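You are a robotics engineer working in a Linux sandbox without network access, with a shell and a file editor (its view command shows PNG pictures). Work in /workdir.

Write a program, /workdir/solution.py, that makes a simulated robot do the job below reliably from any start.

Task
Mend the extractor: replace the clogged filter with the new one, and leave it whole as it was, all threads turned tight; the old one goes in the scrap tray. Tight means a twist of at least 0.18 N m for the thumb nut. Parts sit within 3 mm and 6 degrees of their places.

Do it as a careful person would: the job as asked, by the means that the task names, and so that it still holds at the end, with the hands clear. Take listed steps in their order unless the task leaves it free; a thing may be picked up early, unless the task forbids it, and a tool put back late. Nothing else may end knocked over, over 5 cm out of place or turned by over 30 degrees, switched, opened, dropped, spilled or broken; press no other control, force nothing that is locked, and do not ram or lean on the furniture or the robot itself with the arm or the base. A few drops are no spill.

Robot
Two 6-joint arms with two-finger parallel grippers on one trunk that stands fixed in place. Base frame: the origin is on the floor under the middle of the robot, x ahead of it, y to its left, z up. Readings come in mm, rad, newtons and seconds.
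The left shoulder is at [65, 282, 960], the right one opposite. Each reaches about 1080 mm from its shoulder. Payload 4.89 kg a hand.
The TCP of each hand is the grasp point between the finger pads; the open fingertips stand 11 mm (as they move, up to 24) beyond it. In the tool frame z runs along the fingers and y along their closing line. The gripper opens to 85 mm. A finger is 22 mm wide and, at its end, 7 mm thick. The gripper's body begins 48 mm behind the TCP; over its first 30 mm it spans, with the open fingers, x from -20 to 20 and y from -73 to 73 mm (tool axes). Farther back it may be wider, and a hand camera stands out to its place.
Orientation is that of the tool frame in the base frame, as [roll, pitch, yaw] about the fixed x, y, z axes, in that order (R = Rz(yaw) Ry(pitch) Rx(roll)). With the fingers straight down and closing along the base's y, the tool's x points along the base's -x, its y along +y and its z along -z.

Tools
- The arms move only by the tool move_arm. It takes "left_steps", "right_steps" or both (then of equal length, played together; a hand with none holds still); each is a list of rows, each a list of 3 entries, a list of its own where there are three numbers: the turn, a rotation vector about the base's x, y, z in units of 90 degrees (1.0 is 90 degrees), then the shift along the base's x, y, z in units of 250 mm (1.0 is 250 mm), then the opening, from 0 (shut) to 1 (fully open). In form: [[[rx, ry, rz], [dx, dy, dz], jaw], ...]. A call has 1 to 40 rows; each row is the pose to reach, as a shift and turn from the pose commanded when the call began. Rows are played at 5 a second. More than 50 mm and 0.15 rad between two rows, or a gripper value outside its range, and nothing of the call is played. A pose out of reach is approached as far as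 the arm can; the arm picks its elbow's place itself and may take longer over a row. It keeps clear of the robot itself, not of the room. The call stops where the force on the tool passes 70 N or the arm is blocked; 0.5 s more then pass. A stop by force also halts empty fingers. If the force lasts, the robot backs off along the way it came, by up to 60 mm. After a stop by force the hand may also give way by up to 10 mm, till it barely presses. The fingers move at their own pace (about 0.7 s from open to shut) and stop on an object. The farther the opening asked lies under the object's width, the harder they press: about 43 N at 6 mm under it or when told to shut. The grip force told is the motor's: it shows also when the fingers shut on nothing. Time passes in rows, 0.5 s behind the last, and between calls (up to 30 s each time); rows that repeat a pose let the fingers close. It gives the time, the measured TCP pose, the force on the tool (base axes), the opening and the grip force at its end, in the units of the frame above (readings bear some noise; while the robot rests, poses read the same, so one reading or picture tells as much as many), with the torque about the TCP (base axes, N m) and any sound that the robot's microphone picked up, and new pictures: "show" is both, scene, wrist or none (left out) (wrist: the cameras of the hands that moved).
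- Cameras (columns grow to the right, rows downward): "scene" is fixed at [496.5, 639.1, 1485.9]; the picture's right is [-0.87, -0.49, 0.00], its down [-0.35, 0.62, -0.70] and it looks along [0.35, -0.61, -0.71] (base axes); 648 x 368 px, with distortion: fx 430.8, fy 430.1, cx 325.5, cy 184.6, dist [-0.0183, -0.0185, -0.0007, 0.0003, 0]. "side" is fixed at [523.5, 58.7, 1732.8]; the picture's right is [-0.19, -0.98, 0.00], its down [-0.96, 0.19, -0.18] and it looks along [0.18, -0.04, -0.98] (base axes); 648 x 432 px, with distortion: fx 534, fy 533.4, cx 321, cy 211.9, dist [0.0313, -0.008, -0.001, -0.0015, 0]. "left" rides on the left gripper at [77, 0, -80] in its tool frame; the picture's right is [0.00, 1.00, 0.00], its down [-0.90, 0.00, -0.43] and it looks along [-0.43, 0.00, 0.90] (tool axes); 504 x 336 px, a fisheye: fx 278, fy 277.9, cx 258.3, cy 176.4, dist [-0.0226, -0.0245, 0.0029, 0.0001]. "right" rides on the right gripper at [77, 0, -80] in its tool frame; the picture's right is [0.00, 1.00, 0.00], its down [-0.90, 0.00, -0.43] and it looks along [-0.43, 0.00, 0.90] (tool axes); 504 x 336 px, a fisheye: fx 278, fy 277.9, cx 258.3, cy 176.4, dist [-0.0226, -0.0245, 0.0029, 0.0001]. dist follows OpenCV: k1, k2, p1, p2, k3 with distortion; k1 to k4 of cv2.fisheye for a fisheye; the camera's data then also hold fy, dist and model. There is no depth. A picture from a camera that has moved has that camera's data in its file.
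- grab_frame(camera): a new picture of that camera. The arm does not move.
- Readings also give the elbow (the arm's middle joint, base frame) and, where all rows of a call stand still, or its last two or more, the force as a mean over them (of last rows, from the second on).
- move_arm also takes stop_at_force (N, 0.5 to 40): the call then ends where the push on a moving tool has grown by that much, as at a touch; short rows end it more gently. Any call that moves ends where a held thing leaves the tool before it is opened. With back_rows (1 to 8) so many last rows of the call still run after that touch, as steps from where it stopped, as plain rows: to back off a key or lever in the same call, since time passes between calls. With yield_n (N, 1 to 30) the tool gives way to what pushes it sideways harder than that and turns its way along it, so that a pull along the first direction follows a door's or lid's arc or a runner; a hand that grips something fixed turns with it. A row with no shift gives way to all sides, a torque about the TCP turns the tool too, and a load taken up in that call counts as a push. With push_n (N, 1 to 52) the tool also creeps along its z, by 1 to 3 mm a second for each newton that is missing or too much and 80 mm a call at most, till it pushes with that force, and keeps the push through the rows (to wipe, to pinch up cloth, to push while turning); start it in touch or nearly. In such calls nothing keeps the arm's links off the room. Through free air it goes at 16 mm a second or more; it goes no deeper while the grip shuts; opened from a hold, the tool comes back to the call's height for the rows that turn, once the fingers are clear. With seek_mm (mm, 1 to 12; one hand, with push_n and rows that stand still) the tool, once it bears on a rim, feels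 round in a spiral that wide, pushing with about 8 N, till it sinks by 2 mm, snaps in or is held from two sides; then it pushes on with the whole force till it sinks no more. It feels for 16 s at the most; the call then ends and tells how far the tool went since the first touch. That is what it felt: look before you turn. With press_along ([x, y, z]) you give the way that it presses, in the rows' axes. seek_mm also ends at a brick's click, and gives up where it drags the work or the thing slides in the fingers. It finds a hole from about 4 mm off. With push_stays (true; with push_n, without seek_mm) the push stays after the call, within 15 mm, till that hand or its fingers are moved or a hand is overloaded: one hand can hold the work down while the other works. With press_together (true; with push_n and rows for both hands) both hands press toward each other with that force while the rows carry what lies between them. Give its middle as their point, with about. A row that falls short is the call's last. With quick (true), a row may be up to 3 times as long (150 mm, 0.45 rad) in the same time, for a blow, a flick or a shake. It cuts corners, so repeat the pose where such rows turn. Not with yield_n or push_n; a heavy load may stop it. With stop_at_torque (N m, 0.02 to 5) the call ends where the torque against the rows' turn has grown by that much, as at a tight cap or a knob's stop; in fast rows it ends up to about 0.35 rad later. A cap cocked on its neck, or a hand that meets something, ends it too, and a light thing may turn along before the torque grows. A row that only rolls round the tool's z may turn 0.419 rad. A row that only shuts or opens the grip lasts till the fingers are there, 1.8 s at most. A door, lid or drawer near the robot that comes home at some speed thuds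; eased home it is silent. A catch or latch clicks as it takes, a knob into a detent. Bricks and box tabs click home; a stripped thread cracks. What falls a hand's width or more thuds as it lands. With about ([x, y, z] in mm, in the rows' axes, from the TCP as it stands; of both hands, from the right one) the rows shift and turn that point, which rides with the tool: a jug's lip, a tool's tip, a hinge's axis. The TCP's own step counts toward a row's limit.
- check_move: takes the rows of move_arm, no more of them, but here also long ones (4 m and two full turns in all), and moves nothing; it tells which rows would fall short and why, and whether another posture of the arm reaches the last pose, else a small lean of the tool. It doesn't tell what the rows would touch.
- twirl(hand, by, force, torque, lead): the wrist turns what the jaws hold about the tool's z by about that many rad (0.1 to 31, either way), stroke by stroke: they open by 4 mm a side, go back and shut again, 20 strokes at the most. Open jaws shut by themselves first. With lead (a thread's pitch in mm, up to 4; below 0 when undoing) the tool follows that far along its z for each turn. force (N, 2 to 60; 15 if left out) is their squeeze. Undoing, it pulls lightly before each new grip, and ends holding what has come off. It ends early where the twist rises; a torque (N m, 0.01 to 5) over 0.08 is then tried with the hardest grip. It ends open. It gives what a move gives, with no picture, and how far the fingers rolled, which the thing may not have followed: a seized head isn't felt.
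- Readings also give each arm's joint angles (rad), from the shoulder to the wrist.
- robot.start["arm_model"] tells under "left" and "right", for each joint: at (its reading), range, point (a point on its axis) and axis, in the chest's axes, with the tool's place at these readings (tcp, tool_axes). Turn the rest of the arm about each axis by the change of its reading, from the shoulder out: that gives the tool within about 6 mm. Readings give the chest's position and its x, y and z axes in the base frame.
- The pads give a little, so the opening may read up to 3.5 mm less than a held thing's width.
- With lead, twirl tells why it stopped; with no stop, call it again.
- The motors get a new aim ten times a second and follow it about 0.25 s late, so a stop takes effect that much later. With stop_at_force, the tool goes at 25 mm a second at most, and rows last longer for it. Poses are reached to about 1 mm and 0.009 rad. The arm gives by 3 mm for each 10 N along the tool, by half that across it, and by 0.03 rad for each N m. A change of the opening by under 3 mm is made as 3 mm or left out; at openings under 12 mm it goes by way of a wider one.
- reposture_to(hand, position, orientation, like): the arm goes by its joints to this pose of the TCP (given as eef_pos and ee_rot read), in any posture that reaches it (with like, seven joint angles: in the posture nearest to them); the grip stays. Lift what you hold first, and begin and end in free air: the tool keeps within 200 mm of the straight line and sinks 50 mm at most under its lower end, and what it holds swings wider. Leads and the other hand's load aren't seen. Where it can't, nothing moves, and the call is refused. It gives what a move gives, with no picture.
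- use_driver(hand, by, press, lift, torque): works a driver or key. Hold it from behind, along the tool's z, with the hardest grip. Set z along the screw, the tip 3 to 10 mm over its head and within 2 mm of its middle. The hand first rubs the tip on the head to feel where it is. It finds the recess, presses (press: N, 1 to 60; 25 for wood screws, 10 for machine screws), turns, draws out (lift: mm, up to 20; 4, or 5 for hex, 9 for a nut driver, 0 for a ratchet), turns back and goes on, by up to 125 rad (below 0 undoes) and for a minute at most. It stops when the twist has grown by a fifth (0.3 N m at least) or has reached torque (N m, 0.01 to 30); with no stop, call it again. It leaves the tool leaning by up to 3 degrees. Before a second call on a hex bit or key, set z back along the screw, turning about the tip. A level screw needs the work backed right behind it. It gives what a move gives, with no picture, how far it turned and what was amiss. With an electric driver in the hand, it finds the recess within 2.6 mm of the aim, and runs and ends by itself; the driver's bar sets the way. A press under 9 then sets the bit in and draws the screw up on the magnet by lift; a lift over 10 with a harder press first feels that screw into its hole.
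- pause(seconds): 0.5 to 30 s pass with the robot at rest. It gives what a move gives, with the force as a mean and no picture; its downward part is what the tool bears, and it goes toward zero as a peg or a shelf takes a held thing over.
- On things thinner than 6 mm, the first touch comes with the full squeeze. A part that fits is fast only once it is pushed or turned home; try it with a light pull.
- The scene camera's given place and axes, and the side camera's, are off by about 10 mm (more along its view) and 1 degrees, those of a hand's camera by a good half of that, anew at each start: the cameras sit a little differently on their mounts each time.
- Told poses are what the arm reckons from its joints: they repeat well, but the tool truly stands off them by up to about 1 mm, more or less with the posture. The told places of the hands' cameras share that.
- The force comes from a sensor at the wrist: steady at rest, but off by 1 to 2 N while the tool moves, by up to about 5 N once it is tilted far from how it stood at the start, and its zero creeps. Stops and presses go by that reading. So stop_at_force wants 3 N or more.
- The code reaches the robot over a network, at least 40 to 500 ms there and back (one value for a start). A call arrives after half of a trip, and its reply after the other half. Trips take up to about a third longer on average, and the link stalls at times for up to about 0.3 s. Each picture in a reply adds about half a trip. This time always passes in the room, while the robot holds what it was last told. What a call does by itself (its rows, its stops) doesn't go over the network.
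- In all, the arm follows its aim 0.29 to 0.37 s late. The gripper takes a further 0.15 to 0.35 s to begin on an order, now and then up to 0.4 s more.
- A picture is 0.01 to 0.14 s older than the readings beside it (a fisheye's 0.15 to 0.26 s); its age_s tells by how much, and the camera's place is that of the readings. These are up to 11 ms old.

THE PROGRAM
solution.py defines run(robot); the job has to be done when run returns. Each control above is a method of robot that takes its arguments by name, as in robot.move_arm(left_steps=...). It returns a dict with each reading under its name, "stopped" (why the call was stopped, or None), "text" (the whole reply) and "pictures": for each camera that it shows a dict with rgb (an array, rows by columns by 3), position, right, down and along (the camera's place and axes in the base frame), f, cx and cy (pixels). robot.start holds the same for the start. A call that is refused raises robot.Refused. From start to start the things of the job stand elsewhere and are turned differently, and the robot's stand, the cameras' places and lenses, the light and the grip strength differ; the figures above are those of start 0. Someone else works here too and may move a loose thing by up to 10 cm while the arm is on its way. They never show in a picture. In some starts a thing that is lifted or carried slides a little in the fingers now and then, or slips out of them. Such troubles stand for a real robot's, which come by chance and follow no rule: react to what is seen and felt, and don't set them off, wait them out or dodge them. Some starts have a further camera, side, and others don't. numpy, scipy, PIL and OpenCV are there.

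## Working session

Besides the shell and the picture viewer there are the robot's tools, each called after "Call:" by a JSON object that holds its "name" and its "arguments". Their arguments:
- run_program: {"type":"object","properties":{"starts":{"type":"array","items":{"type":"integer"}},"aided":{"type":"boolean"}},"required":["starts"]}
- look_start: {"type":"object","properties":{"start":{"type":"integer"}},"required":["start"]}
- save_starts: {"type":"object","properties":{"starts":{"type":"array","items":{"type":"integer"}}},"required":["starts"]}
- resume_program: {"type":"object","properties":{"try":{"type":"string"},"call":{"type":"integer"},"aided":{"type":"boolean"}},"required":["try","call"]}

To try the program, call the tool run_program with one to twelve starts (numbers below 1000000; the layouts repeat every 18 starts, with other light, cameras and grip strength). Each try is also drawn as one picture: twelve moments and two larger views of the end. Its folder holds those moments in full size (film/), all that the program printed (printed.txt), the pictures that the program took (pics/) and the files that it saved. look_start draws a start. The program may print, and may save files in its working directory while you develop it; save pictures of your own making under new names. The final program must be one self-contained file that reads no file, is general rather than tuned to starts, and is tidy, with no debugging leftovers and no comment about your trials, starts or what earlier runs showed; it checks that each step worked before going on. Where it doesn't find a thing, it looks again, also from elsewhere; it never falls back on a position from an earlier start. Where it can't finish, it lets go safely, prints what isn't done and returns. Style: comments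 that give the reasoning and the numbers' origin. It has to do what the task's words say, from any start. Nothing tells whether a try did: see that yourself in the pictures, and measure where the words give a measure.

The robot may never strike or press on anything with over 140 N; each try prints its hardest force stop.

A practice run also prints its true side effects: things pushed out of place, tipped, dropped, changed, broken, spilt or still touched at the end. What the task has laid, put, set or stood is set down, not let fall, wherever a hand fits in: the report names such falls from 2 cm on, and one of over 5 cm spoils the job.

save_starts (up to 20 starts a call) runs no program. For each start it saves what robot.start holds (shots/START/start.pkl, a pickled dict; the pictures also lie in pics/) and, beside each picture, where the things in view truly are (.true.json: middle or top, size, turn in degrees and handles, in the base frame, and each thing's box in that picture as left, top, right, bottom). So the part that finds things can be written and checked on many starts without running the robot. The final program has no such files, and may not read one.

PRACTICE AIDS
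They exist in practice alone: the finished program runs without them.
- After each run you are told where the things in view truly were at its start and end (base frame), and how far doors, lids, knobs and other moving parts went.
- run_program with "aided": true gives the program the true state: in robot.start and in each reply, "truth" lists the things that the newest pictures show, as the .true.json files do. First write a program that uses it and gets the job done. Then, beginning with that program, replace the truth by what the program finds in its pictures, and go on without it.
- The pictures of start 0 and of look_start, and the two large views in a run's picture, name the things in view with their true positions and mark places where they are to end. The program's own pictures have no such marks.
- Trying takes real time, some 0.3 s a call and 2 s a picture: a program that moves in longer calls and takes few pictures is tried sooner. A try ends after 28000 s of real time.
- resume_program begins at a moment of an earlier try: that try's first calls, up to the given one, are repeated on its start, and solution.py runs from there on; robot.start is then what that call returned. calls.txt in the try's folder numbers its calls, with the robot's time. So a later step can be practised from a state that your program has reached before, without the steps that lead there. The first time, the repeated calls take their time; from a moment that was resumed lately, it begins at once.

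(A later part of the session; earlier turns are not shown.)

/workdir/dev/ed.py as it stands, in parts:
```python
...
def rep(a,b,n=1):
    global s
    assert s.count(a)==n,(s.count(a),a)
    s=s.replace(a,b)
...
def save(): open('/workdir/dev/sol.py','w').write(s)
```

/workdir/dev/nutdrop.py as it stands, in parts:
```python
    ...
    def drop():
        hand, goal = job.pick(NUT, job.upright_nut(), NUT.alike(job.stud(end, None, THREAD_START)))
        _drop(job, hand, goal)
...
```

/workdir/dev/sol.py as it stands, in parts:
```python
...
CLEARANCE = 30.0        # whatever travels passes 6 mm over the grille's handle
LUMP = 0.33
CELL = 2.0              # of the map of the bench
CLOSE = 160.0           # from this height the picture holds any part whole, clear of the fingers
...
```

```bash
cd /workdir && sed -n 420,900p dev/sol.py
```

```text
def solve(residuals, start):
    """Least squares in which edges over half a pixel off count less and less."""
    return start + least_squares(lambda step: residuals(start + step), np.zeros(len(start)),
                                 loss="cauchy", f_scale=0.5, max_nfev=25).x


def refine(view, part, mix, start, slack):
    """Fits a part's pose to its edges, or gives None if too few of them then agree.

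    slack tells how far each of the six freedoms is likely to be off. A seventh unknown is
    the glow, in pixels, by which bright faces look wider than they are.
    """
    scale, x, T = np.append(slack, 0.3), np.zeros(7), start
    for span in (3.0, 1.5, 1.0):
        edges = Edges(view, part, mix, T, span + part.rough)

        def residuals(x):
            *six, glow = x * scale
            return np.append(edges.errors(start @ nudge(six)) + glow, 0.3 * x)

        x = solve(residuals, x)
        T = start @ nudge((x * scale)[:6])
    return T if np.sum(np.abs(edges.errors(T)) < 1) > part.agree * edges.sought else None


def verified(view, part, mix, guesses, slack=(5, 5, 5, 3, 3, 3)):
    """The fitted poses of those guesses whose edges and colour are the part's."""
    for guess in guesses:
        T = refine(view, part, mix, guess, slack)
        inside = part.points * [0.85, 0.85, 1]
        if T is not None and part.tint[0] < view.tint(apply(T, inside)) < part.tint[1]:
            yield T


def detect(view, part, frames, reach, spread=180.0, count=1, slack=(5, 5, 5, 3, 3, 3)):
    """The poses, best first, at which the picture shows the part near the frames."""
    for mix in part.mixes:
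        guesses = search(view, part, mix, frames, reach, part.turns(spread), count)
        yield from verified(view, part, mix, guesses, slack)


def along_pleats(view, T):
    """A filter's pose, turned by a quarter if need be, so that its pleats run along x."""
    grid = plane_grid(T @ pose(z=NEW_FILTER.top), (44, 44), 0.5)
    medium = view.shows(grid) & (np.linalg.norm(grid - grid.mean((0, 1)), axis=-1) > 28)
    flat = cv2.GaussianBlur(sample(view.rgb[..., 1], view.pixels(grid)), (0, 0), 1.0)
    along_x, along_y = (np.abs(slope)[medium].mean() for slope in np.gradient(flat))
    return T if along_x < along_y else T @ pose(yaw=90)


def shows_boss(view, face):
    """Whether a nut's face is its underside.

    Close up, the plain top varies by up to 0.27 of its brightness; the boss's glints and
    shade make that 0.55 or more.
    """
    ring = [[(x, y, 0) for x, y, _, _ in circle(radius, 36)] for radius in np.arange(5, 10.1, 0.5)]
    red = sample(cv2.GaussianBlur(view.rgb[..., 0], (0, 0), 0.7), view.pixels(apply(face, ring)))
    low, middle, high = np.percentile(red, [2, 50, 98])
    return high - low > 0.4 * middle


# ---------------------------------------------------------------------------- one arm

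# Corners of the fingertips, links, body, camera and wrist in the tool frame. All but the
# first include 6 mm of margin.
HAND_HULL = np.array([*itertools.product((-11, 11), (-25, 25), (24, 4)),
                      *itertools.product((-15, 15), (-45, 0, 45), [-14]),
                      *itertools.product((-20, 20), (-73, -36, 0, 36, 73), [-42]),
                      *itertools.product((55, 105), (-30, 0, 30), [-49]),
                      *itertools.product((-42, 42), (-42, 42), (-78, -120, -160)),
                      *itertools.product((-70, 70), (-70, 70), [-240])], float)


class Hand:
    """An arm with its gripper and camera."""

    def __init__(self, robot, name):
        self.robot, self.name, self.reading = robot, name, robot.start
        self.side = 1 if name == "left" else -1
        self.shoulder = np.add(robot.start["arm_model"][name]["point"][0],
                               robot.start["chest position"])
        self.rest = fingers_down(560, 400 * self.side, 1060)  # out of the other arm's way
        self.aim, self.jaw = self.tool, 85.0  # the pose and the opening last commanded
        self.mount = np.eye(4)  # the camera in the tool frame, as specified
        self.mount[:3, :3] = np.array([[0, 1, 0], [-0.9026, 0, -0.4305], [-0.4305, 0, 0.9026]]).T
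        self.mount[:3, 3] = 77, 0, -80
        self.cast = 0.0   # the tint that the camera gives to grey
        self.rim = None   # the extractor's pose, as this arm reckons it; x runs along the studs
        self.part = None  # what is held
        self.hold = None  # and its pose in the tool frame

    @property
    def tool(self):
        T = np.eye(4)
        T[:3, :3] = Rotation.from_euler("xyz", self.reading[f"{self.name}_ee_rot"]).as_matrix()
        T[:3, 3] = self.reading[f"{self.name}_eef_pos"]
        return T

    @property
    def gap(self):
        return self.reading[f"{self.name}_finger_gap"]

    def posture(self, T):
        """For a tool pose: the reach left over, the arm's bearing and the last joint's roll.

        From the arm model: the wrist is 242 behind the TCP, 134 to the inside of the arm's
        plane and 100 beyond the end of the 425 + 392 long arm.
        """
        wrist = apply(T, [0, 0, -242]) - self.shoulder
        bearing = (np.arctan2(wrist[1], wrist[0])
                   + self.side * np.arcsin(134 / max(np.hypot(wrist[0], wrist[1]), 134)))
        normal = np.array([-np.sin(bearing), np.cos(bearing), 0])
        outward = np.cross(T[:3, 2], normal)
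        end = wrist - normal * (wrist @ normal) - 100 * outward / np.linalg.norm(outward)
        roll = np.arctan2(-T[:3, 1] @ outward, -T[:3, 0] @ outward)
        return 817 - np.linalg.norm(end), np.degrees(bearing), np.degrees(roll)

    def reaches(self, T):
        """With 6 mm to spare for corrections, and 15 degrees short of the roll's stop."""
        spare, _, roll = self.posture(T)
        return spare > 6 and abs(roll) < 160

    def within_reach(self, T, ahead):
        """The pose, swung toward the shoulder until it is in easy reach.

        It swings about the point so far beyond the TCP, which thus stays in the picture.
        """
        pivot = pose(*apply(T, [0, 0, ahead]))
        axis = np.cross([0, 0, 1], self.shoulder - pivot[:3, 3])
        axis /= np.linalg.norm(axis)
        for angle in range(0, 31, 2):
            swung = pivot @ nudge([0, 0, 0, *(angle * axis)]) @ inv(pivot) @ T
            swung[2, 3] = T[2, 3]
            if self.posture(swung)[0] > 15:
                return swung
        return self.drawn_in(swung)

    def drawn_in(self, T, spare=6.0):
        """The pose, shifted toward the shoulder until there is so much reach to spare."""
        while self.posture(T)[0] < spare:
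            inward = self.shoulder[:2] - T[:2, 3]
            T = pose(*(inward / np.linalg.norm(inward))) @ T
        return T

    def play(self, poses, touch=None):
        """One move_arm call through the poses; tells whether a touch ended it."""
        rows = []
        for T in poses:
            shift, turn = difference(T, self.aim)
            rows.append([(turn / 90).tolist(), (shift / 250).tolist(), self.jaw / 85])
        options = {"stop_at_force": touch} if touch else {}
        self.reading = self.robot.move_arm(**{f"{self.name}_steps": rows}, **options)
        stop = self.reading["stopped"]
        # Rows count from the commanded pose, which the robot doesn't tell. The joints stick
        # about 0.3 mm off it, so the reckoning is only drawn part of the way to each reading.
        off = distance(self.tool, poses[-1])
        self.aim = between(poses[-1], self.tool, 1.0 if stop or off > 3 else 0.3)
        if self.part and self.gap < self.part.width - self.part.give - 1:
            name, self.part = self.part.name, None
            raise Miss(f"the {name} slipped out of the fingers")
        if (stop and not touch) or (off > 6 and not stop):
            raise Miss(f"the {self.name} arm fell short: {stop or 'out of reach'}")
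        return bool(stop)

    def move(self, target, speed=40.0, touch=None):
        """Straight to a pose at speed mm a row; tells whether a touch of so many N ended it."""
        start = self.aim
        # The turn about the vertical goes the way round that avoids the roll's stop.
        swing = sum(self.posture(target)[1:]) - sum(self.posture(start)[1:])
        shift = target[:3, 3] - start[:3, 3]
        _, tilt = difference(pose(yaw=-swing) @ target, start)
        # A row may be 50 mm or 8.6 degrees long, and a degree moves the wrist by up to 6 mm.
        length, angle = np.linalg.norm(shift), abs(swing) + np.linalg.norm(tilt)
        count = int(max(length / speed, (length + 6 * angle) / 47)) + 1
        poses = []
        for share in np.arange(1, count + 1) / count:
            T = pose(yaw=swing * share) @ nudge([0, 0, 0, *(tilt * share)]) @ start
            T[:3, 3] = start[:3, 3] + shift * share
            poses.append(self.drawn_in(T, 1.0))
        poses.append(poses[-1])  # one row at rest, for the arm follows 0.3 s late
        size = 40 if angle < 160 else 20  # a rotation vector can't pass half a turn
        return any(self.play(poses[first:first + size], touch)
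                   for first in range(0, len(poses), size))

    def lower(self, target, speed=5.0):
        """A move that should meet nothing, but is close to things."""
        if self.move(target, speed, TOUCH):
            raise Miss(f"the {self.name} hand met something in its way")

    def lifted(self, T, level):
        """The pose, raised until neither the hand nor what it holds hangs below the level."""
        hull = np.vstack([HAND_HULL, apply(self.hold, self.part.hull)]) if self.part else HAND_HULL
        return self.drawn_in(raised(T, max(0.0, level - apply(T, hull)[:, 2].min())))

    def rise(self, level):
        if self.lifted(self.aim, level)[2, 3] > self.aim[2, 3] + 3:
            self.move(self.lifted(self.aim, level), 15.0)

    def travel(self, target, level):
        """Up to the level and across to the target, or to over it if it lies lower."""
        self.rise(level)
        self.move(self.lifted(target, level), 25.0 if self.part else 40.0)

    def set_jaw(self, opening):
        self.jaw = opening
        self.play([self.aim] * 3)

    def let_go(self):
        opening, self.part = self.part.width + 14, None
        self.set_jaw(opening)

    def twirl(self, by, force, torque):
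        """Turns a nut by up to so many rad; gives why it stopped, or an empty text."""
        self.reading = self.robot.twirl(hand=self.name, by=by, force=force, torque=torque,
                                        lead=float(np.sign(by)) * PITCH)
        self.aim, self.jaw = self.tool, self.gap
        return self.reading["stopped"] or ""

    def look(self):
        picture = self.robot.grab_frame(camera=self.name)["pictures"][self.name]
        return View(picture, self.tool, self.mount, self.gap, self.cast)

    def check_hold(self):
        """Measures anew how the part sits in the fingers.

        The pads fix it along their closing line and nearly so in roll. It can slide along
        them and swing about that line.
        """
        view, part = self.look(), self.part
        for swings in ([0], [-5, 5, -10, 10, -16, 16, -24, 24]):
            pivot = pose(z=fingertip(0) - 7)  # the middle of the pads' contact
            frames = [view.tool @ pivot @ nudge([0, 0, slide, 0, swing, 0]) @ inv(pivot) @ self.hold
                      for swing in swings for slide in (-3, 0, 3, 6, 9)]
            for T in detect(view, part, frames, 12, spread=12, slack=(3, 3, 3, 2, 2, 3)):
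                self.hold = inv(view.tool) @ T
                return
        raise Miss(f"the {part.name} isn't to be seen in the fingers")


# ---------------------------------------------------------------------------- the job

# Offsets (x, y, height, turn) for a part that catches on an edge; the fits take about 1 mm.
FEEL_AROUND = ([(0, 0, 0, 0)] * 2
               + [(0.9 * x, 0.9 * y, 0, 0) for x, y in ((1, 0), (-1, 0), (0, 1), (0, -1))]
               + [(0, 0, 0, 0.7), (0, 0, 0, -0.7)]
               + [(x, y, 0, 0) for x, y in itertools.product((1.1, -1.1), repeat=2)])


class Job:
    def __init__(self, robot):
        self.troubles = (Miss, robot.Refused)
        self.hands = [Hand(robot, "left"), Hand(robot, "right")]
        self.rim = pose(z=USUAL_BENCH_Z - BENCH)
        self.places = {}   # by name, where each part was last seen or put,
        self.homes = {}    # and where it can be put aside; of the nuts, the one in work
        self.nuts = {}     # where the nuts not in work are, by the end that they belong to
        self.blocked = []  # tool poses on the way to which the fingers met something
        self.pleats = 0.0  # their direction in the old filter, from the line of the studs

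    @property
    def level(self):
        return self.rim[2, 3] + CLEARANCE

    @property
    def bench(self):
        return self.rim[2, 3] + BENCH

    # ---- moving about

    def retire(self, hand):
        if distance(hand.tool, hand.rest) > 20:
            hand.travel(hand.rest, self.level)

    def go(self, hand, target, level=-np.inf):
        """Takes one hand somewhere, after sending the other out of its way."""
        for other in self.hands:
            if other is not hand:
                self.retire(other)
        hand.travel(target, max(level, self.level))

    def handiest(self, T):
        """The hand with the most reach to spare over a place."""
        return max(self.hands, key=lambda hand: hand.posture(fingers_down(*T[:3, 3]))[0])

    def look_from(self, hand, over, height, yaw=0.0, lean=0.0):
        """A picture with the fingers wide open and the TCP so high over a place."""
        hand.jaw = 85.0
        tool = raised(fingers_down(*over[:3, 3], yaw, lean), height)
        self.go(hand, hand.within_reach(tool, height))
        return hand.look()

    def clear(self, tool):
        """Whether the hand at that pose keeps off the housing's walls, the bench and the leaflet."""
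        hull = apply(tool, HAND_HULL)
        over_wall = within(self.rim, HOUSING + 6, hull) & ~within(self.rim, 50, hull)
        x, _, z = (hull - self.rim[:3, 3]).T
        return np.all((z > np.where(over_wall, 0.0, BENCH - 4)) & (x < LEAFLET + 0.7 * (z - BENCH)))

    def crowding(self, tool, part):
        """How far the fingers at that pose come within 14 mm of the edge of another thing."""
        things = [(self.places[other.name], other.half, other.top)
                  for other in (TRAY, NEW_FILTER, OLD_FILTER)
                  if other is not part and other.name in self.places]
        if part.name == NUT.name:
            things += [(nut, NUT.half, NUT.top) for nut in self.nuts.values()]
            things += [(self.rim, (22, 4), GRILLE.height)]  # the handle
        gaps = [14.0]
        for T, half, top in things:
            hull = apply(inv(T) @ tool, HAND_HULL)
            gaps.extend(np.abs((np.abs(hull[hull[:, 2] < top + 3, :2]) - half).max(1)))
        return 14 - min(gaps)

    # ---- finding the extractor

    def find_extractor(self):
        """Two nuts with the grille between them; their spacing in the picture gives the height."""
        plane = USUAL_BENCH_Z - BENCH + GRILLE_TOP
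        for x, y in ((720, 0), (720, 220), (720, -220), (600, 0), (820, 120), (820, -120)):
            over = pose(x, y, plane)
            view = self.look_from(self.handiest(over), over, 180)
            eye = view.camera[:3, 3]
            nuts = [nut for mix in NUT.mixes
                    for nut in search(view, NUT, mix, [over @ pose(80)], 330, [0], count=10)]
            for pair in itertools.combinations(nuts, 2):
                a, b = (apply(nut, [0, 0, NUT.top]) for nut in pair)
                scale = 2 * STUD / max(np.linalg.norm(a - b), 1.0)
                if not 0.7 < scale < 1.3:
                    continue
                middle = eye + scale * ((a + b) / 2 - eye) - [0, 0, NUT.top + GRILLE_TOP]
                guess = pose(*middle, np.degrees(np.arctan2(*(a - b)[1::-1])) % 180)
                for T in detect(view, GRILLE, [raised(guess, h) for h in (-6, 0, 6)], 8, spread=3):
                    self.rim = pose(*T[:3, 3], yaw_of(T))
                    self.feel_grille(self.handiest(self.rim))
                    return
        raise Miss("the extractor isn't to be seen")

    def feel_grille(self, hand):
        """Finds the rim's true height by a touch of the fingertips on the grille."""
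        hand.jaw = 64.0  # 14 mm clear of the handle, and as much of the nuts
        top = fingers_down(*self.rim[:3, 3], yaw_of(self.rim) - 90)
        top = raised(top, GRILLE_TOP + fingertip(hand.jaw))
        self.go(hand, raised(top, 45))
        hand.lower(raised(top, 22))  # the uncalibrated camera may be 15 mm out
        if not hand.move(raised(top, -22), 1.0, TOUCH):
            raise Miss("the fingers didn't feel the grille")
        self.rim[2, 3] = hand.tool[2, 3] - fingertip(hand.gap) - GRILLE_TOP

    def calibrate(self, hand):
        """Fits the camera's mount and the extractor's pose to several views of the grille.

        Rolling the tool reveals the camera's place across the tool's axis, and shifting it
        the camera's own roll. Its place along that axis follows from the grille's height.
        """
        sights = []
        for x, y, height, yaw in ((0, 0, 130, 0), (0, 65, 70, -85), (0, 65, 70, 0), (40, 0, 70, 0),
                                  (0, -65, 70, 0), (0, -65, 70, 85)):
            view = self.look_from(hand, pose(x, y) @ self.rim, height, yaw)
            frames = [raised(self.rim, h) for h in range(-21, 22, 3)]
            sights += [Edges(view, GRILLE, GRILLE.mixes[0], T, 1.0)
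                       for T in detect(view, GRILLE, frames, 25, spread=3)]
        if len(sights) < 5:
            raise Miss(f"the {hand.name} camera saw the grille in only {len(sights)} views")

        def unpack(x):
            return hand.mount @ nudge(x[:6]), self.rim @ pose(x[6], x[7], 0, x[8])

        def residuals(x):  # x[9] is the glow; the mount is told to about 8 mm and 1 degree
            mount, rim = unpack(x)
            return np.concatenate([edges.errors(rim, edges.view.tool @ mount) + x[9]
                                   for edges in sights] + [x[:6] / [8, 8, 8, 1, 1, 1]])

        x = solve(residuals, least_squares(residuals, np.zeros(10)).x)
        if np.median(np.abs(residuals(x))) > 0.6:  # pixels; a sound fit leaves about 0.2
            raise Miss(f"the {hand.name} camera's views don't agree")
        hand.mount, hand.rim = unpack(x)
        self.rim = hand.rim
        self.nuts = {end: self.stud(end) for end in (1, -1)}
        # The grey housing shows beside the grille, fully so on the camera's side.
        view = self.look_from(hand, self.rim, 110)
        side = np.sign(apply(inv(self.rim), view.camera[:3, 3])[1])
        hand.cast += view.tint(apply(self.rim, [(x, 65 * side, 0) for x in range(-60, 61, 5)]))

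    # ---- finding loose parts and room for them

    def survey(self, part):
        """Views, each with the place it is aimed at: where the part was last, then all around."""
        if part.name in self.places:
            last = self.places[part.name]
            yield self.look_from(self.handiest(last), last, CLOSE), last
        # The leaning views show what has fallen against the housing's walls.
        for x, y, height, yaw, lean in (
                (-110, 0, 230, 0, 0), (-60, 200, 230, -30, 0), (-60, -200, 230, 30, 0),
                (30, 120, 230, -90, 0), (30, -120, 230, 90, 0), (-60, 330, 230, 0, 0),
                (-60, -330, 230, 0, 0), (-20, -180, 160, 80, 25), (-20, 180, 160, -80, 25),
                (-160, 0, 160, 0, 25)):
            over = pose(x, y, BENCH) @ self.rim
            yield self.look_from(self.handiest(over), over, height, yaw, lean), over

    def sightings(self, view, part, near, reach=300):
        """The poses at which the view shows a loose part: level ones first, then any."""
        nut = part.name == NUT.name

        def level_at(*heights):
            frames = [pose(*near[:2, 3], height, yaw_of(near)) for height in heights]
            return detect(view, part, frames, reach, count=5 if nut else 2)

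        found = [level_at(near[2, 3], self.bench)]
        if part is not TRAY:  # a part that has slipped may lie on anything and at any tilt
            if not nut:
                mix = part.mixes[0]
                found.append(verified(view, part, mix, outlines(view, part, mix)))
            found.append(level_at(*(self.bench + np.arange(10, 101, 10))))
        told = []
        for T in itertools.chain(*found):
            if (self.believable(T) and apart(T, near) < 1.5 * reach
                    and all(apart(T, other) > 15 for other in told)
                    and not (nut and self.other_nut(view, T @ pose(z=part.top)))):
                told.append(T)
                yield T

    def believable(self, T):
        """What seems to lie beyond the leaflet's foot is a picture on the leaflet."""
        x, _, z = T[:3, 3] - self.rim[:3, 3]
        return x < LEAFLET + 20 and BENCH - 15 < z < 60 and tilt_of(T) < 80

    def other_nut(self, view, T):
        """Whether the line of sight to T passes through the nut that isn't in work."""
        eye = view.camera[:3, 3]
        ray = (T[:3, 3] - eye) / np.linalg.norm(T[:3, 3] - eye)
        return any(np.linalg.norm(np.cross(ray, apply(nut, [0, 0, 12]) - eye)) < 13
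                   for nut in self.nuts.values())

    def in_well(self, T):
        return distance(T, raised(self.rim, WELL_FLOOR)) < 6 and tilt_of(T) < 6

    def find(self, part):
        """The pose of a filter, the grille or the tray, and the view that shows it.

        What is seen from afar counts only once it has been seen from right above, too,
        unless it leans too steeply to be seen from there.
        """
        for view, over in self.survey(part):
            for T in self.sightings(view, part, over):
                close = view
                if distance(T, over) > 20 and tilt_of(T) < 35:
                    close = self.look_from(self.handiest(T), T, CLOSE, yaw_of(view.tool))
                    T = next(self.sightings(close, part, T, 25), None)
                if T is not None:
                    self.places[part.name] = T
                    return T, close
        raise Miss(f"the {part.name} isn't to be seen")

    def bench_in(self, view):
        """A grid over the bench, or the grille where that hides it, and its tints if shown."""
        grid = plane_grid(raised(self.rim, BENCH), (420, 260), CELL)
        top = view.crossing(grid, self.rim[2, 3] + GRILLE_TOP)
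        return (np.where(within(self.rim, HOUSING + 5, top)[..., None], top, grid),
                np.where(view.shows(grid), view.tints(grid), np.nan))

    def lumps(self, view):
        """Places, best first, where a patch of a nut's size and tint stands out."""
        grid, tints = self.bench_in(view)
        brass = np.float32((tints > 0.2) & (tints < 0.6))
        for height in (0, 14, 28):  # the tray can look like brass
            brass[within(self.places[TRAY.name], np.add(TRAY.half, 2),
                         view.crossing(grid, self.bench + height))] = 0
        near, far = (cv2.GaussianBlur(brass, (0, 0), size / CELL) for size in (7, 20))
        score = near - far  # 0.6 for a nut that lies flat, 0.45 for one on its side
        peaks = (score > LUMP) & (score == cv2.dilate(score, np.ones((21, 21))))
        for point in grid[peaks][np.argsort(-score[peaks])]:
            T = pose(*view.crossing(point, point[2] + 11))  # about the height of its middle
            if self.believable(T) and not self.other_nut(view, T):
                yield raised(T, -11)

    def find_nut(self):
        """The part that stands for the way the loose nut lies, and its pose."""
        for view, over in self.survey(NUT):
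            for guess in itertools.chain(self.lumps(view), self.sightings(view, NUT, over)):
                hand = self.handiest(guess)
```

```bash
cd /workdir && sed -n 900,1400p dev/sol.py
```

```text
                hand = self.handiest(guess)
                close = self.look_from(hand, guess, 100)
                for found in self.way_up(close, guess):
                    return found
                # The profile of a nut on its side is true only with the camera right above it.
                above = self.look_from(hand, pose(y=70 * hand.side) @ guess, 100, 90 * hand.side)
                for lump in itertools.chain(self.lumps(above), self.lumps(close),
                                            self.sightings(close, NUT, guess, 25)):
                    if apart(lump, guess) < 40:
                        lump = pose(*lump[:3, 3])
                        for T in detect(above, NUT_ASIDE, [lump], 14, slack=(5, 5, 0.1, 0, 0, 5)):
                            return NUT_ASIDE, T
                        return NUT_LUMP, lump
        raise Miss("the thumb nut isn't to be seen")

    def nut_faces(self, view, near, reach):
        """The round face of a nut that lies flat on the bench, either way up."""
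        for part in (NUT, NUT_OVER):
            for T in detect(view, part, [pose(*near[:2, 3], self.bench)], reach):
                face = T @ pose(z=part.top)
                if self.on_bench(raised(face, -12.5)) and not self.other_nut(view, face):
                    yield face

    def way_up(self, view, guess):
        """If the view shows such a face, what a look from 35 mm over it makes of the nut."""
        face = next(self.nut_faces(view, guess, 25), None)
        T = pose(*(guess if face is None else face)[:2, 3], self.bench)
        if face is None or not self.options(NUT, T, [T]):
            return
        hand, grip, _ = self.plan(NUT, T, [T])
        hand.jaw = NUT.width + 18
        self.go(hand, raised(T @ grip, 35))
        hand.lower(raised(T @ grip, 35))
        view = hand.look()
        for face in self.nut_faces(view, T, 14):
            yield NUT_OVER if shows_boss(view, face) else NUT, pose(*face[:2, 3], self.bench)

    def find_room(self, hand, stud=None):
        """Chooses bare bench for the grille and, beside that, for the nut of a stud."""
        grid, tints = self.bench_in(self.look_from(hand, pose(-130) @ self.rim, 200))
        bare = np.uint8((tints < -0.22) & (grid[..., 2] < self.bench + 1))  # the bench is blue

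        def allot(part, half, margin, near, usable):
            """The nearest usable place of that half size, with up to margin mm around it."""
            size = 2 * np.ceil(np.array(half) / CELL).astype(int) + 1
            fits = cv2.erode(bare, np.ones(size, np.uint8), borderValue=0)
            spare = cv2.distanceTransform(fits, cv2.DIST_L2, 3) * CELL
            cost = np.linalg.norm(grid - near[:3, 3], axis=-1) - 12 * np.minimum(spare, margin)
            for i, j in np.argwhere(fits)[np.argsort(cost[fits > 0])][::11]:
                place = pose(*grid[i, j], yaw_of(self.rim))
                if usable(place):
                    di, dj = size // 2 + 5
                    bare[max(i - di, 0):i + di + 1, max(j - dj, 0):j + dj + 1] = 0
                    self.homes[part.name] = place
                    break
            if part.name not in self.homes:
                raise Miss(f"there is no room for the {part.name} on the bench")

        def upright(place):
            tool = fingers_down(*place[:2, 3], self.bench + NUT_HOLD)
            return self.clear(tool) and hand.reaches(raised(tool, CLEARANCE - BENCH))

        allot(GRILLE, np.add(GRILLE.half, 3), 14, self.rim,
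              lambda place: self.options(GRILLE, self.rim, [place]))
        if stud is not None:  # the room of the open fingers, well away from the bench's edge
            allot(NUT, (32, 32), 30, stud, upright)

    # ---- gripping, carrying and putting down

    def options(self, part, start, goals):
        """Every (cost, hand, grip, goal) that takes a part from start to one of the goals.

        Leaning a grip adds reach and keeps the gripper's body off the housing.
        """
        def cost(hand, T, tool):
            """Upright, with reach and roll to spare, closing on a level line, and not barred."""
            slant = 180 - tilt_of(tool)
            if slant > 57:
                return np.inf
            lift = max(0.0, self.level - apply(T, part.hull)[:, 2].min())
            if not (hand.reaches(raised(tool, lift)) and self.clear(tool)):
                return np.inf
            spare, _, roll = hand.posture(tool)
            barred = sum(distance(tool, other) < 20 and abs(tool[:3, 1] @ other[:3, 1]) > 0.9
                         for other in self.blocked)
            return (4 * slant + 0.2 * abs(roll) - 0.5 * min(spare, 60) + 60 * abs(tool[2, 1])
                    + 20 * self.crowding(tool, part) + 300 * barred)

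        options = []
        for hand, (lean, grip) in itertools.product(self.hands, part.grips()):
            taking = abs(lean) + cost(hand, start, start @ grip)
            if taking < np.inf:
                options += [(taking + cost(hand, goal, goal @ grip), hand, grip, goal)
                            for goal in goals]
        return [option for option in options if option[0] < np.inf]

    def plan(self, part, start, goals):
        """The easiest hand, grip and goal."""
        options = self.options(part, start, goals)
        if not options:
            raise Miss(f"the {part.name} is out of reach")
        return min(options, key=lambda option: option[0])[1:]

    def confirm(self, hand, part, T):
        """A closer look at a part that should be at T, where a slanting view can show it."""
        if part in (NUT_OVER, NUT_ASIDE, NUT_LUMP) or self.in_well(T):
            return T
        view = hand.look()
        fits = detect(view, part, [T], 14, 6)
        if part is NUT:  # it is known to stand on the bench, and too small to show its height well
            fits = itertools.chain(detect(view, part, [T], 14, slack=(5, 5, 0.1, 0, 0, 0)), fits)
        for fit in fits:
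            return fit
        raise Miss(f"the {part.name} is no longer where it was seen")

    def on_bench(self, T):
        return abs(T[2, 3] - self.bench) < 8 and tilt_of(T) < 12

    def pick(self, part, T, goals):
        """Grips and lifts a part seen at T; gives the hand and the goal that suits its grip."""
        hand, grip, goal = self.plan(part, T, goals)
        hover = part.height - part.floor + 12

        def over(height):
            return T @ pose(z=height) @ grip

        hand.jaw = part.width + 18
        self.go(hand, over(hover), apply(T, part.hull)[:, 2].max() + 8)
        # It is looked at again on the way down, for someone may have moved it meanwhile.
        T = self.confirm(hand, part, T)
        for height in (hover + 30, hover):
            if hand.aim[2, 3] > over(height)[2, 3] + 5:
                hand.lower(over(height))
                T = self.confirm(hand, part, T)
        self.places[part.name] = T
        hand.lower(over(hover - 6))
        if hand.move(over(0), 3.0, TOUCH):
            if distance(hand.tool, over(0)) > (13 if part is NUT_LUMP else 5):  # it may lie on a filter
                self.blocked.append(over(0))
                raise Miss(f"the fingers met something on their way to the {part.name}")
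            hand.move(hand.aim @ pose(z=-2.5))
        hand.set_jaw(0.0)
        if not -part.give < hand.gap - part.width < 3.5:
            self.blocked.append(over(0))
            hand.set_jaw(part.width + 18)
            raise Miss(f"the fingers didn't get hold of the {part.name}")
        hand.part, hand.hold = part, inv(hand.tool) @ T
        if hand.move(hand.lifted(hand.aim, self.level), 5.0, 25):  # none weighs over 2 N
            self.set_down(hand)
            raise Miss(f"the {part.name} doesn't lift off")
        return hand, goal

    def put(self, hand, goal, depth=0.0):
        """Carries the held part over its goal, lowers it by touch and lets go.

        depth is how far it has to slide down into a close fit.
        """
        part = hand.part
        self.go(hand, goal @ inv(hand.hold))
        self.places[part.name] = goal
        for offset in FEEL_AROUND if depth else FEEL_AROUND[:2]:
            # It may slide in the fingers at any time, so they are checked at each height.
            for height in (depth + 12, depth + 4) if depth else (12,):
                hand.check_hold()
                target = goal @ pose(*offset) @ inv(hand.hold)
                hand.lower(raised(target, height))
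            touched = hand.move(raised(target, -6), 1.5, TOUCH)
            # A nut that has caught on the stud's chamfer stands 3.5 mm high or more.
            if touched and hand.tool[2, 3] - target[2, 3] < (2.2 if depth else 4):
                hand.let_go()
                return
            hand.move(raised(target, depth + 14), 8)
        raise Miss(f"the {part.name} doesn't go down into its place")

    def lies_at(self, hand, part, goal, tolerance):
        """Looks whether a part that has been let go lies at its goal, to so many mm and degrees."""
        for yaw in (0, 60):
            for T in detect(self.look_from(hand, goal, 110, yaw), part, [goal], 14, 6):
                if distance(T, goal) < tolerance and tilt_of(T) < tolerance:
                    return
        raise Miss(f"the {part.name} doesn't lie in its place")

    def bring(self, part, T, goals, tolerance, depth=0.0):
        """Takes a part from T to the handiest of the goals."""
        hand, goal = self.pick(part, T, goals)
        if depth:  # a close fit goes by where this very arm reckons the extractor to be
            goal = hand.rim @ inv(self.rim) @ goal
        self.put(hand, goal, depth)
        self.lies_at(hand, part, goal, tolerance)

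    # ---- mending what went wrong

    def set_down(self, hand):
        """Lowers what is held until it touches, and lets go."""
        hand.move(raised(hand.aim, self.bench - hand.aim[2, 3]), 3.0, TOUCH)
        self.places[hand.part.name] = hand.tool @ hand.hold
        hand.let_go()

    def recover(self):
        """Leaves both hands empty and high enough to pass over any fallen part."""
        for hand in self.hands:
            with contextlib.suppress(*self.troubles):
                if hand.part:
                    home = self.homes[hand.part.name]
                    tools = [T @ inv(hand.hold) for T in hand.part.alike(home)]
                    self.go(hand, min(tools, key=lambda tool: abs(hand.posture(tool)[2])))
            with contextlib.suppress(*self.troubles):
                if hand.part:
                    self.set_down(hand)
            with contextlib.suppress(*self.troubles):
                if hand.gap < 30:
                    hand.set_jaw(hand.gap + 12)
                hand.rise(self.level + 30)

    def persist(self, attempt, *arguments):
        """Whether the step has been done; each attempt starts from what is to be seen."""
        for _ in range(6):
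            try:
                attempt(*arguments)
                return True
            except self.troubles as trouble:
                print(f"  setback: {trouble}")
                self.recover()
        return False

    # ---- the thumb nuts

    def stud(self, end, hand=None, height=GRILLE_TOP):
        return (hand.rim if hand else self.rim) @ pose(end * STUD, 0, height)

    def nut_height(self, hand, end):
        """How far over the grille the nut on a stud stands; None if there is none."""
        seat = self.stud(end, hand)
        hand.jaw = NUT.width + 14
        for yaw in (0, 60):
            self.go(hand, raised(fingers_down(*seat[:3, 3], yaw), 64))
            view = hand.look()
            # The stud fixes its place, so the slanting view tells its height.
            for mix in NUT.mixes:
                for T in search(view, NUT, mix, [raised(seat, h) for h in (0, 4, 8, 12)], 2, [0]):
                    fit = refine(view, NUT, mix, pose(*seat[:2, 3], T[2, 3]), (0.1, 0.1, 5, 0, 0, 0))
                    if fit is not None:
                        return fit[2, 3] - seat[2, 3]
        return None

    def straddle(self, hand, end, height):
        """Stands the open fingers upright around the stud, their tips height over the grille."""
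        seat = self.stud(end, hand)
        target = fingers_down(*seat[:2, 3], seat[2, 3] + fingertip(0) + height, yaw_of(hand.aim))
        if not hand.reaches(target):  # twirl may have left the roll near its stop
            target = target @ pose(yaw=20 * np.sign(hand.posture(target)[2]))
        hand.lower(target)

    def unscrew(self, hand, end, height):
        """Turns the nut, which stands so high, off its stud and ends holding it."""
        seat = self.stud(end, hand)
        for _ in range(8):  # a call gives two turns or more, and the thread has seven
            self.straddle(hand, end, height + 1.5)
            stop = hand.twirl(-31, 40, 1.0)
            if hand.gap < NUT.width + 3:
                hand.part, hand.jaw = NUT, 0.0
                nut = pose(*apply(hand.tool, [0, 0, NUT_HOLD]), yaw_of(hand.tool))
                hand.hold = inv(hand.tool) @ nut
                if not hand.move(raised(hand.aim, 14), 3.0, 10):
                    return
                hand.let_go()  # the thread still holds it
            elif stop:
                raise Miss(f"the thumb nut doesn't turn: {stop}")
            tips = hand.tool[2, 3] - fingertip(0) - seat[2, 3]
            height = min(tips - 1.5, THREAD_START - GRILLE_TOP)
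        raise Miss("the thumb nut doesn't come off")

    def upright_nut(self):
        """The loose nut's pose, once it stands upright on the bench.

        Only from there is it gripped squarely enough for a stud. One that lies otherwise is
        taken to the room kept for the grille, which is on the extractor whenever a nut is in
        work. There it is rolled upright, after being turned if the arms can't reach to do so.
        """
        room = self.homes[GRILLE.name]
        places = NUT.alike(room)
        rolled = [place @ ROLL for place in places]
        for _ in range(6):  # that makes four moves at the most
            part, T = self.find_nut()
            self.places[NUT.name] = T
            if part is NUT:
                return T
            handy = [place for place in places if self.options(NUT_ASIDE, place, rolled)]
            if part is NUT_LUMP or apart(T, room) > 35:
                part, goals = NUT_LUMP, places
            elif part is NUT_OVER:
                goals = [goal for place in handy for goal in NUT.alike(place @ ROLL)]
            else:
                goals = rolled if self.options(part, T, rolled) else handy
            hand, goal = self.pick(part, T, goals)
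            self.go(hand, goal @ inv(hand.hold))
            self.set_down(hand)
        raise Miss("the thumb nut doesn't stand upright")

    def take_off_nut(self, end):
        if end in self.nuts:
            self.places[NUT.name] = self.nuts.pop(end)
        hand = self.handiest(self.stud(end))
        self.find_room(hand, self.stud(end))
        home = self.homes[NUT.name]
        height = self.nut_height(hand, end)
        if height is None:  # it has slipped out of the fingers
            self.bring(NUT, self.upright_nut(), NUT.alike(home), 12)
        else:
            self.unscrew(hand, end, height if height > 2 else 0.0)
            self.put(hand, fingers_down(*home[:2, 3], self.bench + NUT_HOLD) @ hand.hold)
            self.lies_at(hand, NUT, home, 12)
        self.nuts[end] = self.homes.pop(NUT.name)

    def fit_nut(self, end):
        if end in self.nuts:
            self.places[NUT.name] = self.homes[NUT.name] = self.nuts.pop(end)
        hand = self.handiest(self.stud(end))
        if self.nut_height(hand, end) is None:
            T = self.upright_nut()
            carrier, goal = self.pick(NUT, T, NUT.alike(self.stud(end, None, THREAD_START)))
            self.put(carrier, carrier.rim @ inv(self.rim) @ goal, STUD_TIP - THREAD_START)
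            if self.nut_height(hand, end) is None:
                raise Miss("the thumb nut doesn't sit on its stud")
        for _ in range(5):  # a call gives two turns or more, and six are needed
            # From 4.5 mm up the tips can follow the thread for a call and not rub the grille.
            self.straddle(hand, end, 4.5)
            tight = "torque" in hand.twirl(31, 20, TIGHT)
            if tight:
                break
        height = self.nut_height(hand, end)
        if height is None:
            raise Miss("the thumb nut has left its stud")
        if height > 1.5:  # it has been started askew, or its thread hasn't caught
            self.unscrew(hand, end, height)
            raise Miss("the thumb nut didn't run down to the grille")
        if not tight:
            raise Miss("the thumb nut isn't tight yet")
        self.nuts[end] = self.stud(end)

    # ---- the grille and the filters

    def take_off_grille(self):
        self.find_room(self.handiest(self.rim))
        self.places.setdefault(GRILLE.name, self.rim)
        self.bring(GRILLE, self.find_grille(), [self.homes[GRILLE.name]], 10)

    def fit_grille(self):
        self.bring(GRILLE, self.find_grille(), [self.rim], 2.2, STUD_TIP)

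    def find_grille(self):
        """Either way round would fit; it is kept the way it came off."""
        T, _ = self.find(GRILLE)
        return max(GRILLE.alike(T), key=lambda T: T[:3, 0] @ self.rim[:3, 0])

    def scrap_old_filter(self):
        tray, _ = self.find(TRAY)
        floor = pose(*tray[:2, 3], self.bench + TRAY_FLOOR, yaw_of(tray))
        well = raised(self.rim, WELL_FLOOR)
        self.homes[OLD_FILTER.name] = floor
        self.places.setdefault(OLD_FILTER.name, well)
        T, view = self.find(OLD_FILTER)
        if self.in_well(T):  # which holds it to 1 mm, better than its shaded edges tell
            self.pleats = yaw_of(inv(well) @ along_pleats(view, well))
            T = well
        self.bring(OLD_FILTER, T, OLD_FILTER.alike(floor), 5)

    def fit_new_filter(self):
        T, view = self.find(NEW_FILTER)
        self.homes.setdefault(NEW_FILTER.name, T)
        goals = [self.rim @ pose(0, 0, WELL_FLOOR, self.pleats + turn) for turn in (0, 180)]
        self.bring(NEW_FILTER, along_pleats(view, T), goals, 5, -WELL_FLOOR)

    def leave(self):
        for hand in self.hands:
            self.retire(hand)


def run(robot):
    job = Job(robot)
    steps = [("find the extractor", job.find_extractor),
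             *((f"calibrate the {hand.name} camera", job.calibrate, hand) for hand in job.hands),
             *((f"find the {part.name}", job.find, part) for part in (TRAY, NEW_FILTER)),
             ("take off the first thumb nut", job.take_off_nut, 1),
             ("take off the second thumb nut", job.take_off_nut, -1),
             ("take off the grille", job.take_off_grille),
             ("put the clogged filter in the scrap tray", job.scrap_old_filter),
             ("fit the new filter", job.fit_new_filter),
             ("fit the grille", job.fit_grille),
             ("fit and tighten the first thumb nut", job.fit_nut, 1),
             ("fit and tighten the second thumb nut", job.fit_nut, -1)]
    while steps and job.persist(*steps[0][1:]):
        print(f"done: {steps.pop(0)[0]}")
    for name, *_ in steps:
        print(f"NOT done: {name}")
    if not job.persist(job.leave):
        print("NOT done: take the hands clear")
```

```bash
cd /workdir && cat dev/mk.sh dev/tail.py dev/drop.py dev/nutdrop.py dev/ed.py dev/ev.sh dev/sum.py; ls; ls dev
```

```text
cd /workdir; cat dev/sol.py dev/tail.py $@ > solution.py; python3 -m py_compile solution.py && echo ok


# ======================= development tail (not part of the final program)
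import pickle as _pk, sys as _sys, traceback as _tb, builtins as _b
_log = open("log.txt", "w"); _views = []; _state = {"t": 0, "truth": None}
def L(*a):
    _b.print(f"[{_state['t']:7.1f}]", *a, file=_log, flush=True)
def print(*a):
    _b.print(f"[{_state['t']:.0f}]", *a); L("##", *a)
np.set_printoptions(precision=2, suppress=True, linewidth=200)
def _f(T): return f"{T[:3,3]} yaw {yaw_of(T):.2f} tilt {tilt_of(T):.1f}"
class _R:
    def __init__(s, r): s._r = r; s.start = r.start; s.Refused = r.Refused
    def __getattr__(s, n):
        def call(**k):
            r = getattr(s._r, n)(**k)
            _state['t'] = r.get('time_s', _state['t']); _state['truth'] = r.get('truth')
            h = k.get('hand') or ('left' if 'left_steps' in k else 'right' if 'right_steps' in k else None)
            if h:
                ex = [x for x in r['text'].split('\n') if not x.startswith(('left_','right_','time_s','chest','left joints','right joints','stopped'))]
                fr = [f.name for f in _tb.extract_stack()[-9:-1] if f.name not in ('play','<genexpr>','g','move','travel')]
                L(' ', '>'.join(fr[-2:]), h[0], *r[h+'_eef_pos'], '|', *np.round(np.degrees(r[h+'_ee_rot']),1), 'F', *r[h+'_force'], 'T', r[h+'_torque'][2], 'g', r[h+'_finger_gap'], (r['stopped'] or '').replace('the force on the tool changed by as much as was asked','TOUCH').replace('stopped in ','')[:70], ex or '')
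            return r
        return call
_look = Hand.look
def _look2(self):
    v = _look(self)
    _views.append(dict(t=_state['t'], hand=self.name, pic=v.lens, tool=v.tool, mount=self.mount, gap=v.gap, cast=v.cast, truth=_state['truth'], rim=self.rim, part=self.part and self.part.name, hold=self.hold, by=_tb.extract_stack()[-2].name))
    v.n = len(_views) - 1
    L('VIEW', v.n, _tb.extract_stack()[-3].name, _tb.extract_stack()[-2].name, *[f"| {t['name'][-6:]} {t['centre']} y{t['yaw']} t{t['tilt']}" for t in _state['truth'] or [] if 'centre' in t and (t.get('tilt') or 0) > 3 and 'eaf' not in t['name']])
    return v
Hand.look = _look2
_verified = verified
def _tru(name):
    return [t for t in _state['truth'] or [] if name in t['name'] and 'centre' in t]
def verified(view, part, *a, **k):
    tr = _views[view.n]['truth'] or []
    for T in _verified(view, part, *a, **k):
        s = _f(T)
        c = [t for t in tr if part.name in t['name'] and 'centre' in t]
        if c:
            t = min(c, key=lambda t: np.linalg.norm(np.array(t['centre']) - T[:3, 3]))
            s += f" ERR {apply(T,[0,0,t['size'][2]/2]) - t['centre']} {wrap(yaw_of(T)-t['yaw'],90) if part.period else 0:.1f} tilt {t['tilt']}"
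        L('DET', view.n, [f.name for f in _tb.extract_stack() if f.name not in ('verified', 'detect', 'g', 'sightings')][-1], part.name, s)
        yield T
def _wrap(cls, name, after):
    f = getattr(cls, name)
    def g(self, *a, **k):
        o = f(self, *a, **k); after(self, o, *a); return o
    g.__name__ = name; setattr(cls, name, g)
_wrap(Job, 'calibrate', lambda s, o, h: L('CAL', h.name, _f(h.rim), h.mount[:3, 3], f'cast {h.cast:.3f}'))
_wrap(Job, 'feel_grille', lambda s, o, h: L('FEEL', h.name, _f(s.rim)))
_wrap(Job, 'nut_height', lambda s, o, h, e: L('NUTH', len(_views) - 1, o))
_wrap(Job, 'find_room', lambda s, o, *a: L('PARK', len(_views) - 1, [(p, T[:2, 3]) for p, T in s.homes.items()]))
_wrap(Job, 'recover', lambda s, o: L('RECOVERED'))
_wrap(Hand, 'check_hold', lambda s, o: L('HOLD', _f(s.hold)))
_wrap(Job, 'find_nut', lambda s, o: L('NUTIS', {NUT: 'UP', NUT_OVER: 'OVER', NUT_ASIDE: 'ASIDE'}[o[0]], _f(o[1])))
_wrap(Job, 'plan', lambda s, o, p, T, g: L('PLAN', o[0].name, 'tilt', round(180 - tilt_of(T @ o[1])), round(180 - tilt_of(o[2] @ o[1])), 'post', np.round(o[0].posture(T @ o[1])), np.round(o[0].posture(o[2] @ o[1])), 'goal', _f(o[2])))
_run = run
def run(robot):
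    try: _run(_R(robot))
    except Exception: L(_tb.format_exc()); raise
    finally: _pk.dump(_views, open('views.pkl', 'wb'))


# ======================= development: parts are let fall at random points of a carry
_rng = np.random.default_rng()
_put = Job.put; _budget = {'n': 0}
def _put2(self, hand, goal, depth=0.0):
    if _budget['n'] > 0:
        _budget['n'] -= 1
        hand.rise(self.level)
        a, b = hand.aim, hand.lifted(goal @ inv(hand.hold), self.level)
        n = int(max(distance(a, b) / 25, np.linalg.norm(difference(b, a)[1]) / 8)) + 1
        u = _rng.uniform(0, 1) ** 1.3
        k = int(u * n); frac = u * n - k
        shares = [min(1.0, (i + frac) / n) for i in range(0, k + 3)]
        rows = []
        for i, sh in enumerate(shares):
            shift, turn = difference(between(a, b, sh), a)
            rows.append([(turn / 90).tolist(), (shift / 250).tolist(), (hand.part.width + 25) / 85 if i >= k else 0.0])
        L('DROP', hand.part.name, f'{u:.2f}', (between(a, b, u) @ hand.hold)[:3, 3] - self.rim[:3, 3])
        name = hand.part.name
        hand.reading = hand.robot.move_arm(**{hand.name + '_steps': rows}); hand.aim = hand.tool
        hand.part = None; hand.set_jaw(0.0)
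        raise Miss(f"the {name} slipped out of the fingers (injected)")
    return _put(self, hand, goal, depth)
Job.put = _put2
_persist = Job.persist
def _persist2(self, attempt, *a):
    _budget['n'] = 1
    ok = _persist(self, attempt, *a)
    if not ok: print('FAILED', attempt.__name__, a)
    return True
Job.persist = _persist2


# ======================= development: only the fallen-nut recovery
_rng = np.random.default_rng()
FLIP_FIRST, DROPS = True, 3
def _drop(self, hand, goal):
    a, b = hand.aim, hand.lifted(goal @ inv(hand.hold), self.level)
    n = int(max(distance(a, b) / 25, np.linalg.norm(difference(b, a)[1]) / 8)) + 1
    u = _rng.uniform(0, 1); k = int(u * n); frac = u * n - k
    rows = []
    for i, sh in enumerate([min(1.0, (i + frac) / n) for i in range(0, k + 3)]):
        shift, turn = difference(between(a, b, sh), a)
        rows.append([(turn / 90).tolist(), (shift / 250).tolist(), 50 / 85 if i >= k else 0.0])
    L('DROP', hand.part.name, f'{u:.2f}', (between(a, b, u) @ hand.hold)[:3, 3] - self.rim[:3, 3])
    hand.reading = hand.robot.move_arm(**{hand.name + '_steps': rows}); hand.aim = hand.tool
    hand.part = None; hand.set_jaw(0.0); self.places[NUT.name] = goal
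    self.recover()
def _run(robot):
    job = Job(robot)
    end = int(_rng.choice([1, -1]))
    for st in [(job.find_extractor,), *((job.calibrate, h) for h in job.hands), (job.take_off_nut, end)]:
        if not job.persist(*st): return print('FAILED setup')
    job.places[NUT.name] = job.homes[NUT.name] = job.nuts.pop(end)
    def flip():
        rolled = [p @ ROLL for p in NUT.alike(job.homes[GRILLE.name])]
        hand, goal = job.pick(NUT_OVER, job.upright_nut() @ pose(z=3), [g for r in rolled for g in NUT.alike(r)])
        job.go(hand, goal @ inv(hand.hold)); job.set_down(hand)
        part, T = job.find_nut()
        hand, goal = job.pick(NUT_ASIDE, T @ pose(yaw=180), rolled)
        job.go(hand, goal @ inv(hand.hold)); job.set_down(hand)
    def drop():
        hand, goal = job.pick(NUT, job.upright_nut(), NUT.alike(job.stud(end, None, THREAD_START)))
        _drop(job, hand, goal)
    for k, act in enumerate([flip] * FLIP_FIRST + [drop] * DROPS + [job.upright_nut]):
        if not job.persist(act): return print('FAILED', k)
        L('## done', k)
    print('all recovered')
s=open('/workdir/dev/sol.py').read()
def rep(a,b,n=1):
    global s
    assert s.count(a)==n,(s.count(a),a)
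    s=s.replace(a,b)
def between(a,b,new):
    global s
    i=s.index(a); j=s.index(b,i); assert s.count(a)==1,a
    s=s[:i]+new+s[j:]
def save(): open('/workdir/dev/sol.py','w').write(s)
# events of a run: sh dev/ev.sh RUN
awk '/VIEW/{v=$0; sub(/.*VIEW /,"",v); split(v,a," "); n=a[1]; t=""; if (index($0,"|")) t=substr($0,index($0,"|"))} /NUTIS|DROP|##/{print substr($0,1,100), "v" n, (/NUTIS/? t:"")} /PLAN/{p=$0; getline; if ($0 !~ /way_up|retire/ || p !~ /tilt [0-9] [0-9] /) print substr(p,1,150)}' runs/$1/log.txt | sed 's/\.[0-9]*\([] ,]\)/\1/g; s/  */ /g'
import re,sys,glob
for run in sorted(glob.glob(f'/workdir/runs/{sys.argv[1]}_*'),key=lambda r:int(r.split('start')[-1])):
    L=open(run+'/log.txt').read().split('\n'); cur=None; out=[]
    for l in L:
        t=l[1:8].strip(); b=l[10:]
        if b.startswith('DROP'):
            cur=dict(t=t,what=b[5:],after=None,n=0,view=None); out.append(cur)
        elif cur and b.startswith('VIEW'):
            if cur['view'] is None: cur['view']=b.split()[1]
            if cur['after'] is None and '|' in b and cur['n']<=1: cur['after']=b[b.index('|'):]
        elif cur and 'setback' in b: cur['n']+=1
        elif cur and 'FAILED' in b: cur['fail']=True
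        elif cur and b.startswith('## done'): cur=None
    for c in out:
        if c['n']>1 or c.get('fail') or len(sys.argv)>2:
            print(run.split('start')[-1],c['t'],'v',c['view'],re.sub(r'\.\d+(?=[ \]])|\.(?=[ \]])','',c['what'][:c['what'].index('[')-5]+c['what'][c['what'].index('['):]).replace('  ',' '),'n',c['n']-1,'FAIL' if c.get('fail') else '',(c['after'] or '').replace('.0','')[:90])
__pycache__
dev
pics
runs
shots
solution.py
start0
M0.pkl
__pycache__
base.py
cam.py
drop.py
ed.py
ed1.py
ev.sh
exp_servo.py
g.png
grid.py
lst.py
m_left0.png
m_left1.png
m_right0.png
m_right1.png
m_scene0.png
m_scene1.png
m_side0.png
m_side1.png
mk.sh
mont.py
nutdrop.py
off.py
sol.py
sol_v1.py
sol_v2.py
sol_v3.py
sum.py
t1.py
t10.py
t11.py
t12.py
t13.py
t14.py
t15.py
t16.py
t17.py
t18.py
t19.py
t2.py
t20.py
t21.pkl
t21.py
t22.py
t23.py
t24.py
t25.py
t26.py
t27.py
t28.py
t29.py
t3.py
t30.py
t31.py
t4.py
t5.py
t6.py
t7.py
t8.py
t9.py
tail.py
vis.py
```

```bash
cd /workdir && cat > /tmp/e.py <<'EOF'
exec(open('/workdir/dev/ed.py').read())
rep("LUMP = 0.33\n", "")
rep("""        score = near - far  # 0.6 for a nut that lies flat, 0.45 for one on its side
        peaks = (score > LUMP) & (score == cv2.dilate(score, np.ones((21, 21))))
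""", """        score = near - far  # up to 0.6 for a nut that lies flat, from 0.35 for one on its side
        peaks = (score > 0.33) & (score == cv2.dilate(score, np.ones((21, 21))))
""")
save()
EOF
python3 /tmp/e.py
sed -i "s/NUT_ASIDE: 'ASIDE'}/NUT_ASIDE: 'ASIDE', NUT_LUMP: 'LUMP'}/" dev/tail.py
sed -i "s/\*((job.calibrate, h) for h in job.hands), (job.take_off_nut, end)\]/*((job.calibrate, h) for h in job.hands), (job.find, TRAY), (job.find, NEW_FILTER), (job.take_off_nut, end)]/" dev/nutdrop.py
python3 - <<'EOF'
s=open('/workdir/dev/drop.py').read()
s=s.replace("    return True\nJob.persist","    return ok\nJob.persist")
open('/workdir/dev/drop.py','w').write(s)
EOF
sh dev/mk.sh; awk 'length>100{print FILENAME": "FNR": "length}' dev/sol.py
```

```text
ok
dev/sol.py: 713: 101
dev/sol.py: 1036: 104
dev/sol.py: 1139: 101
```

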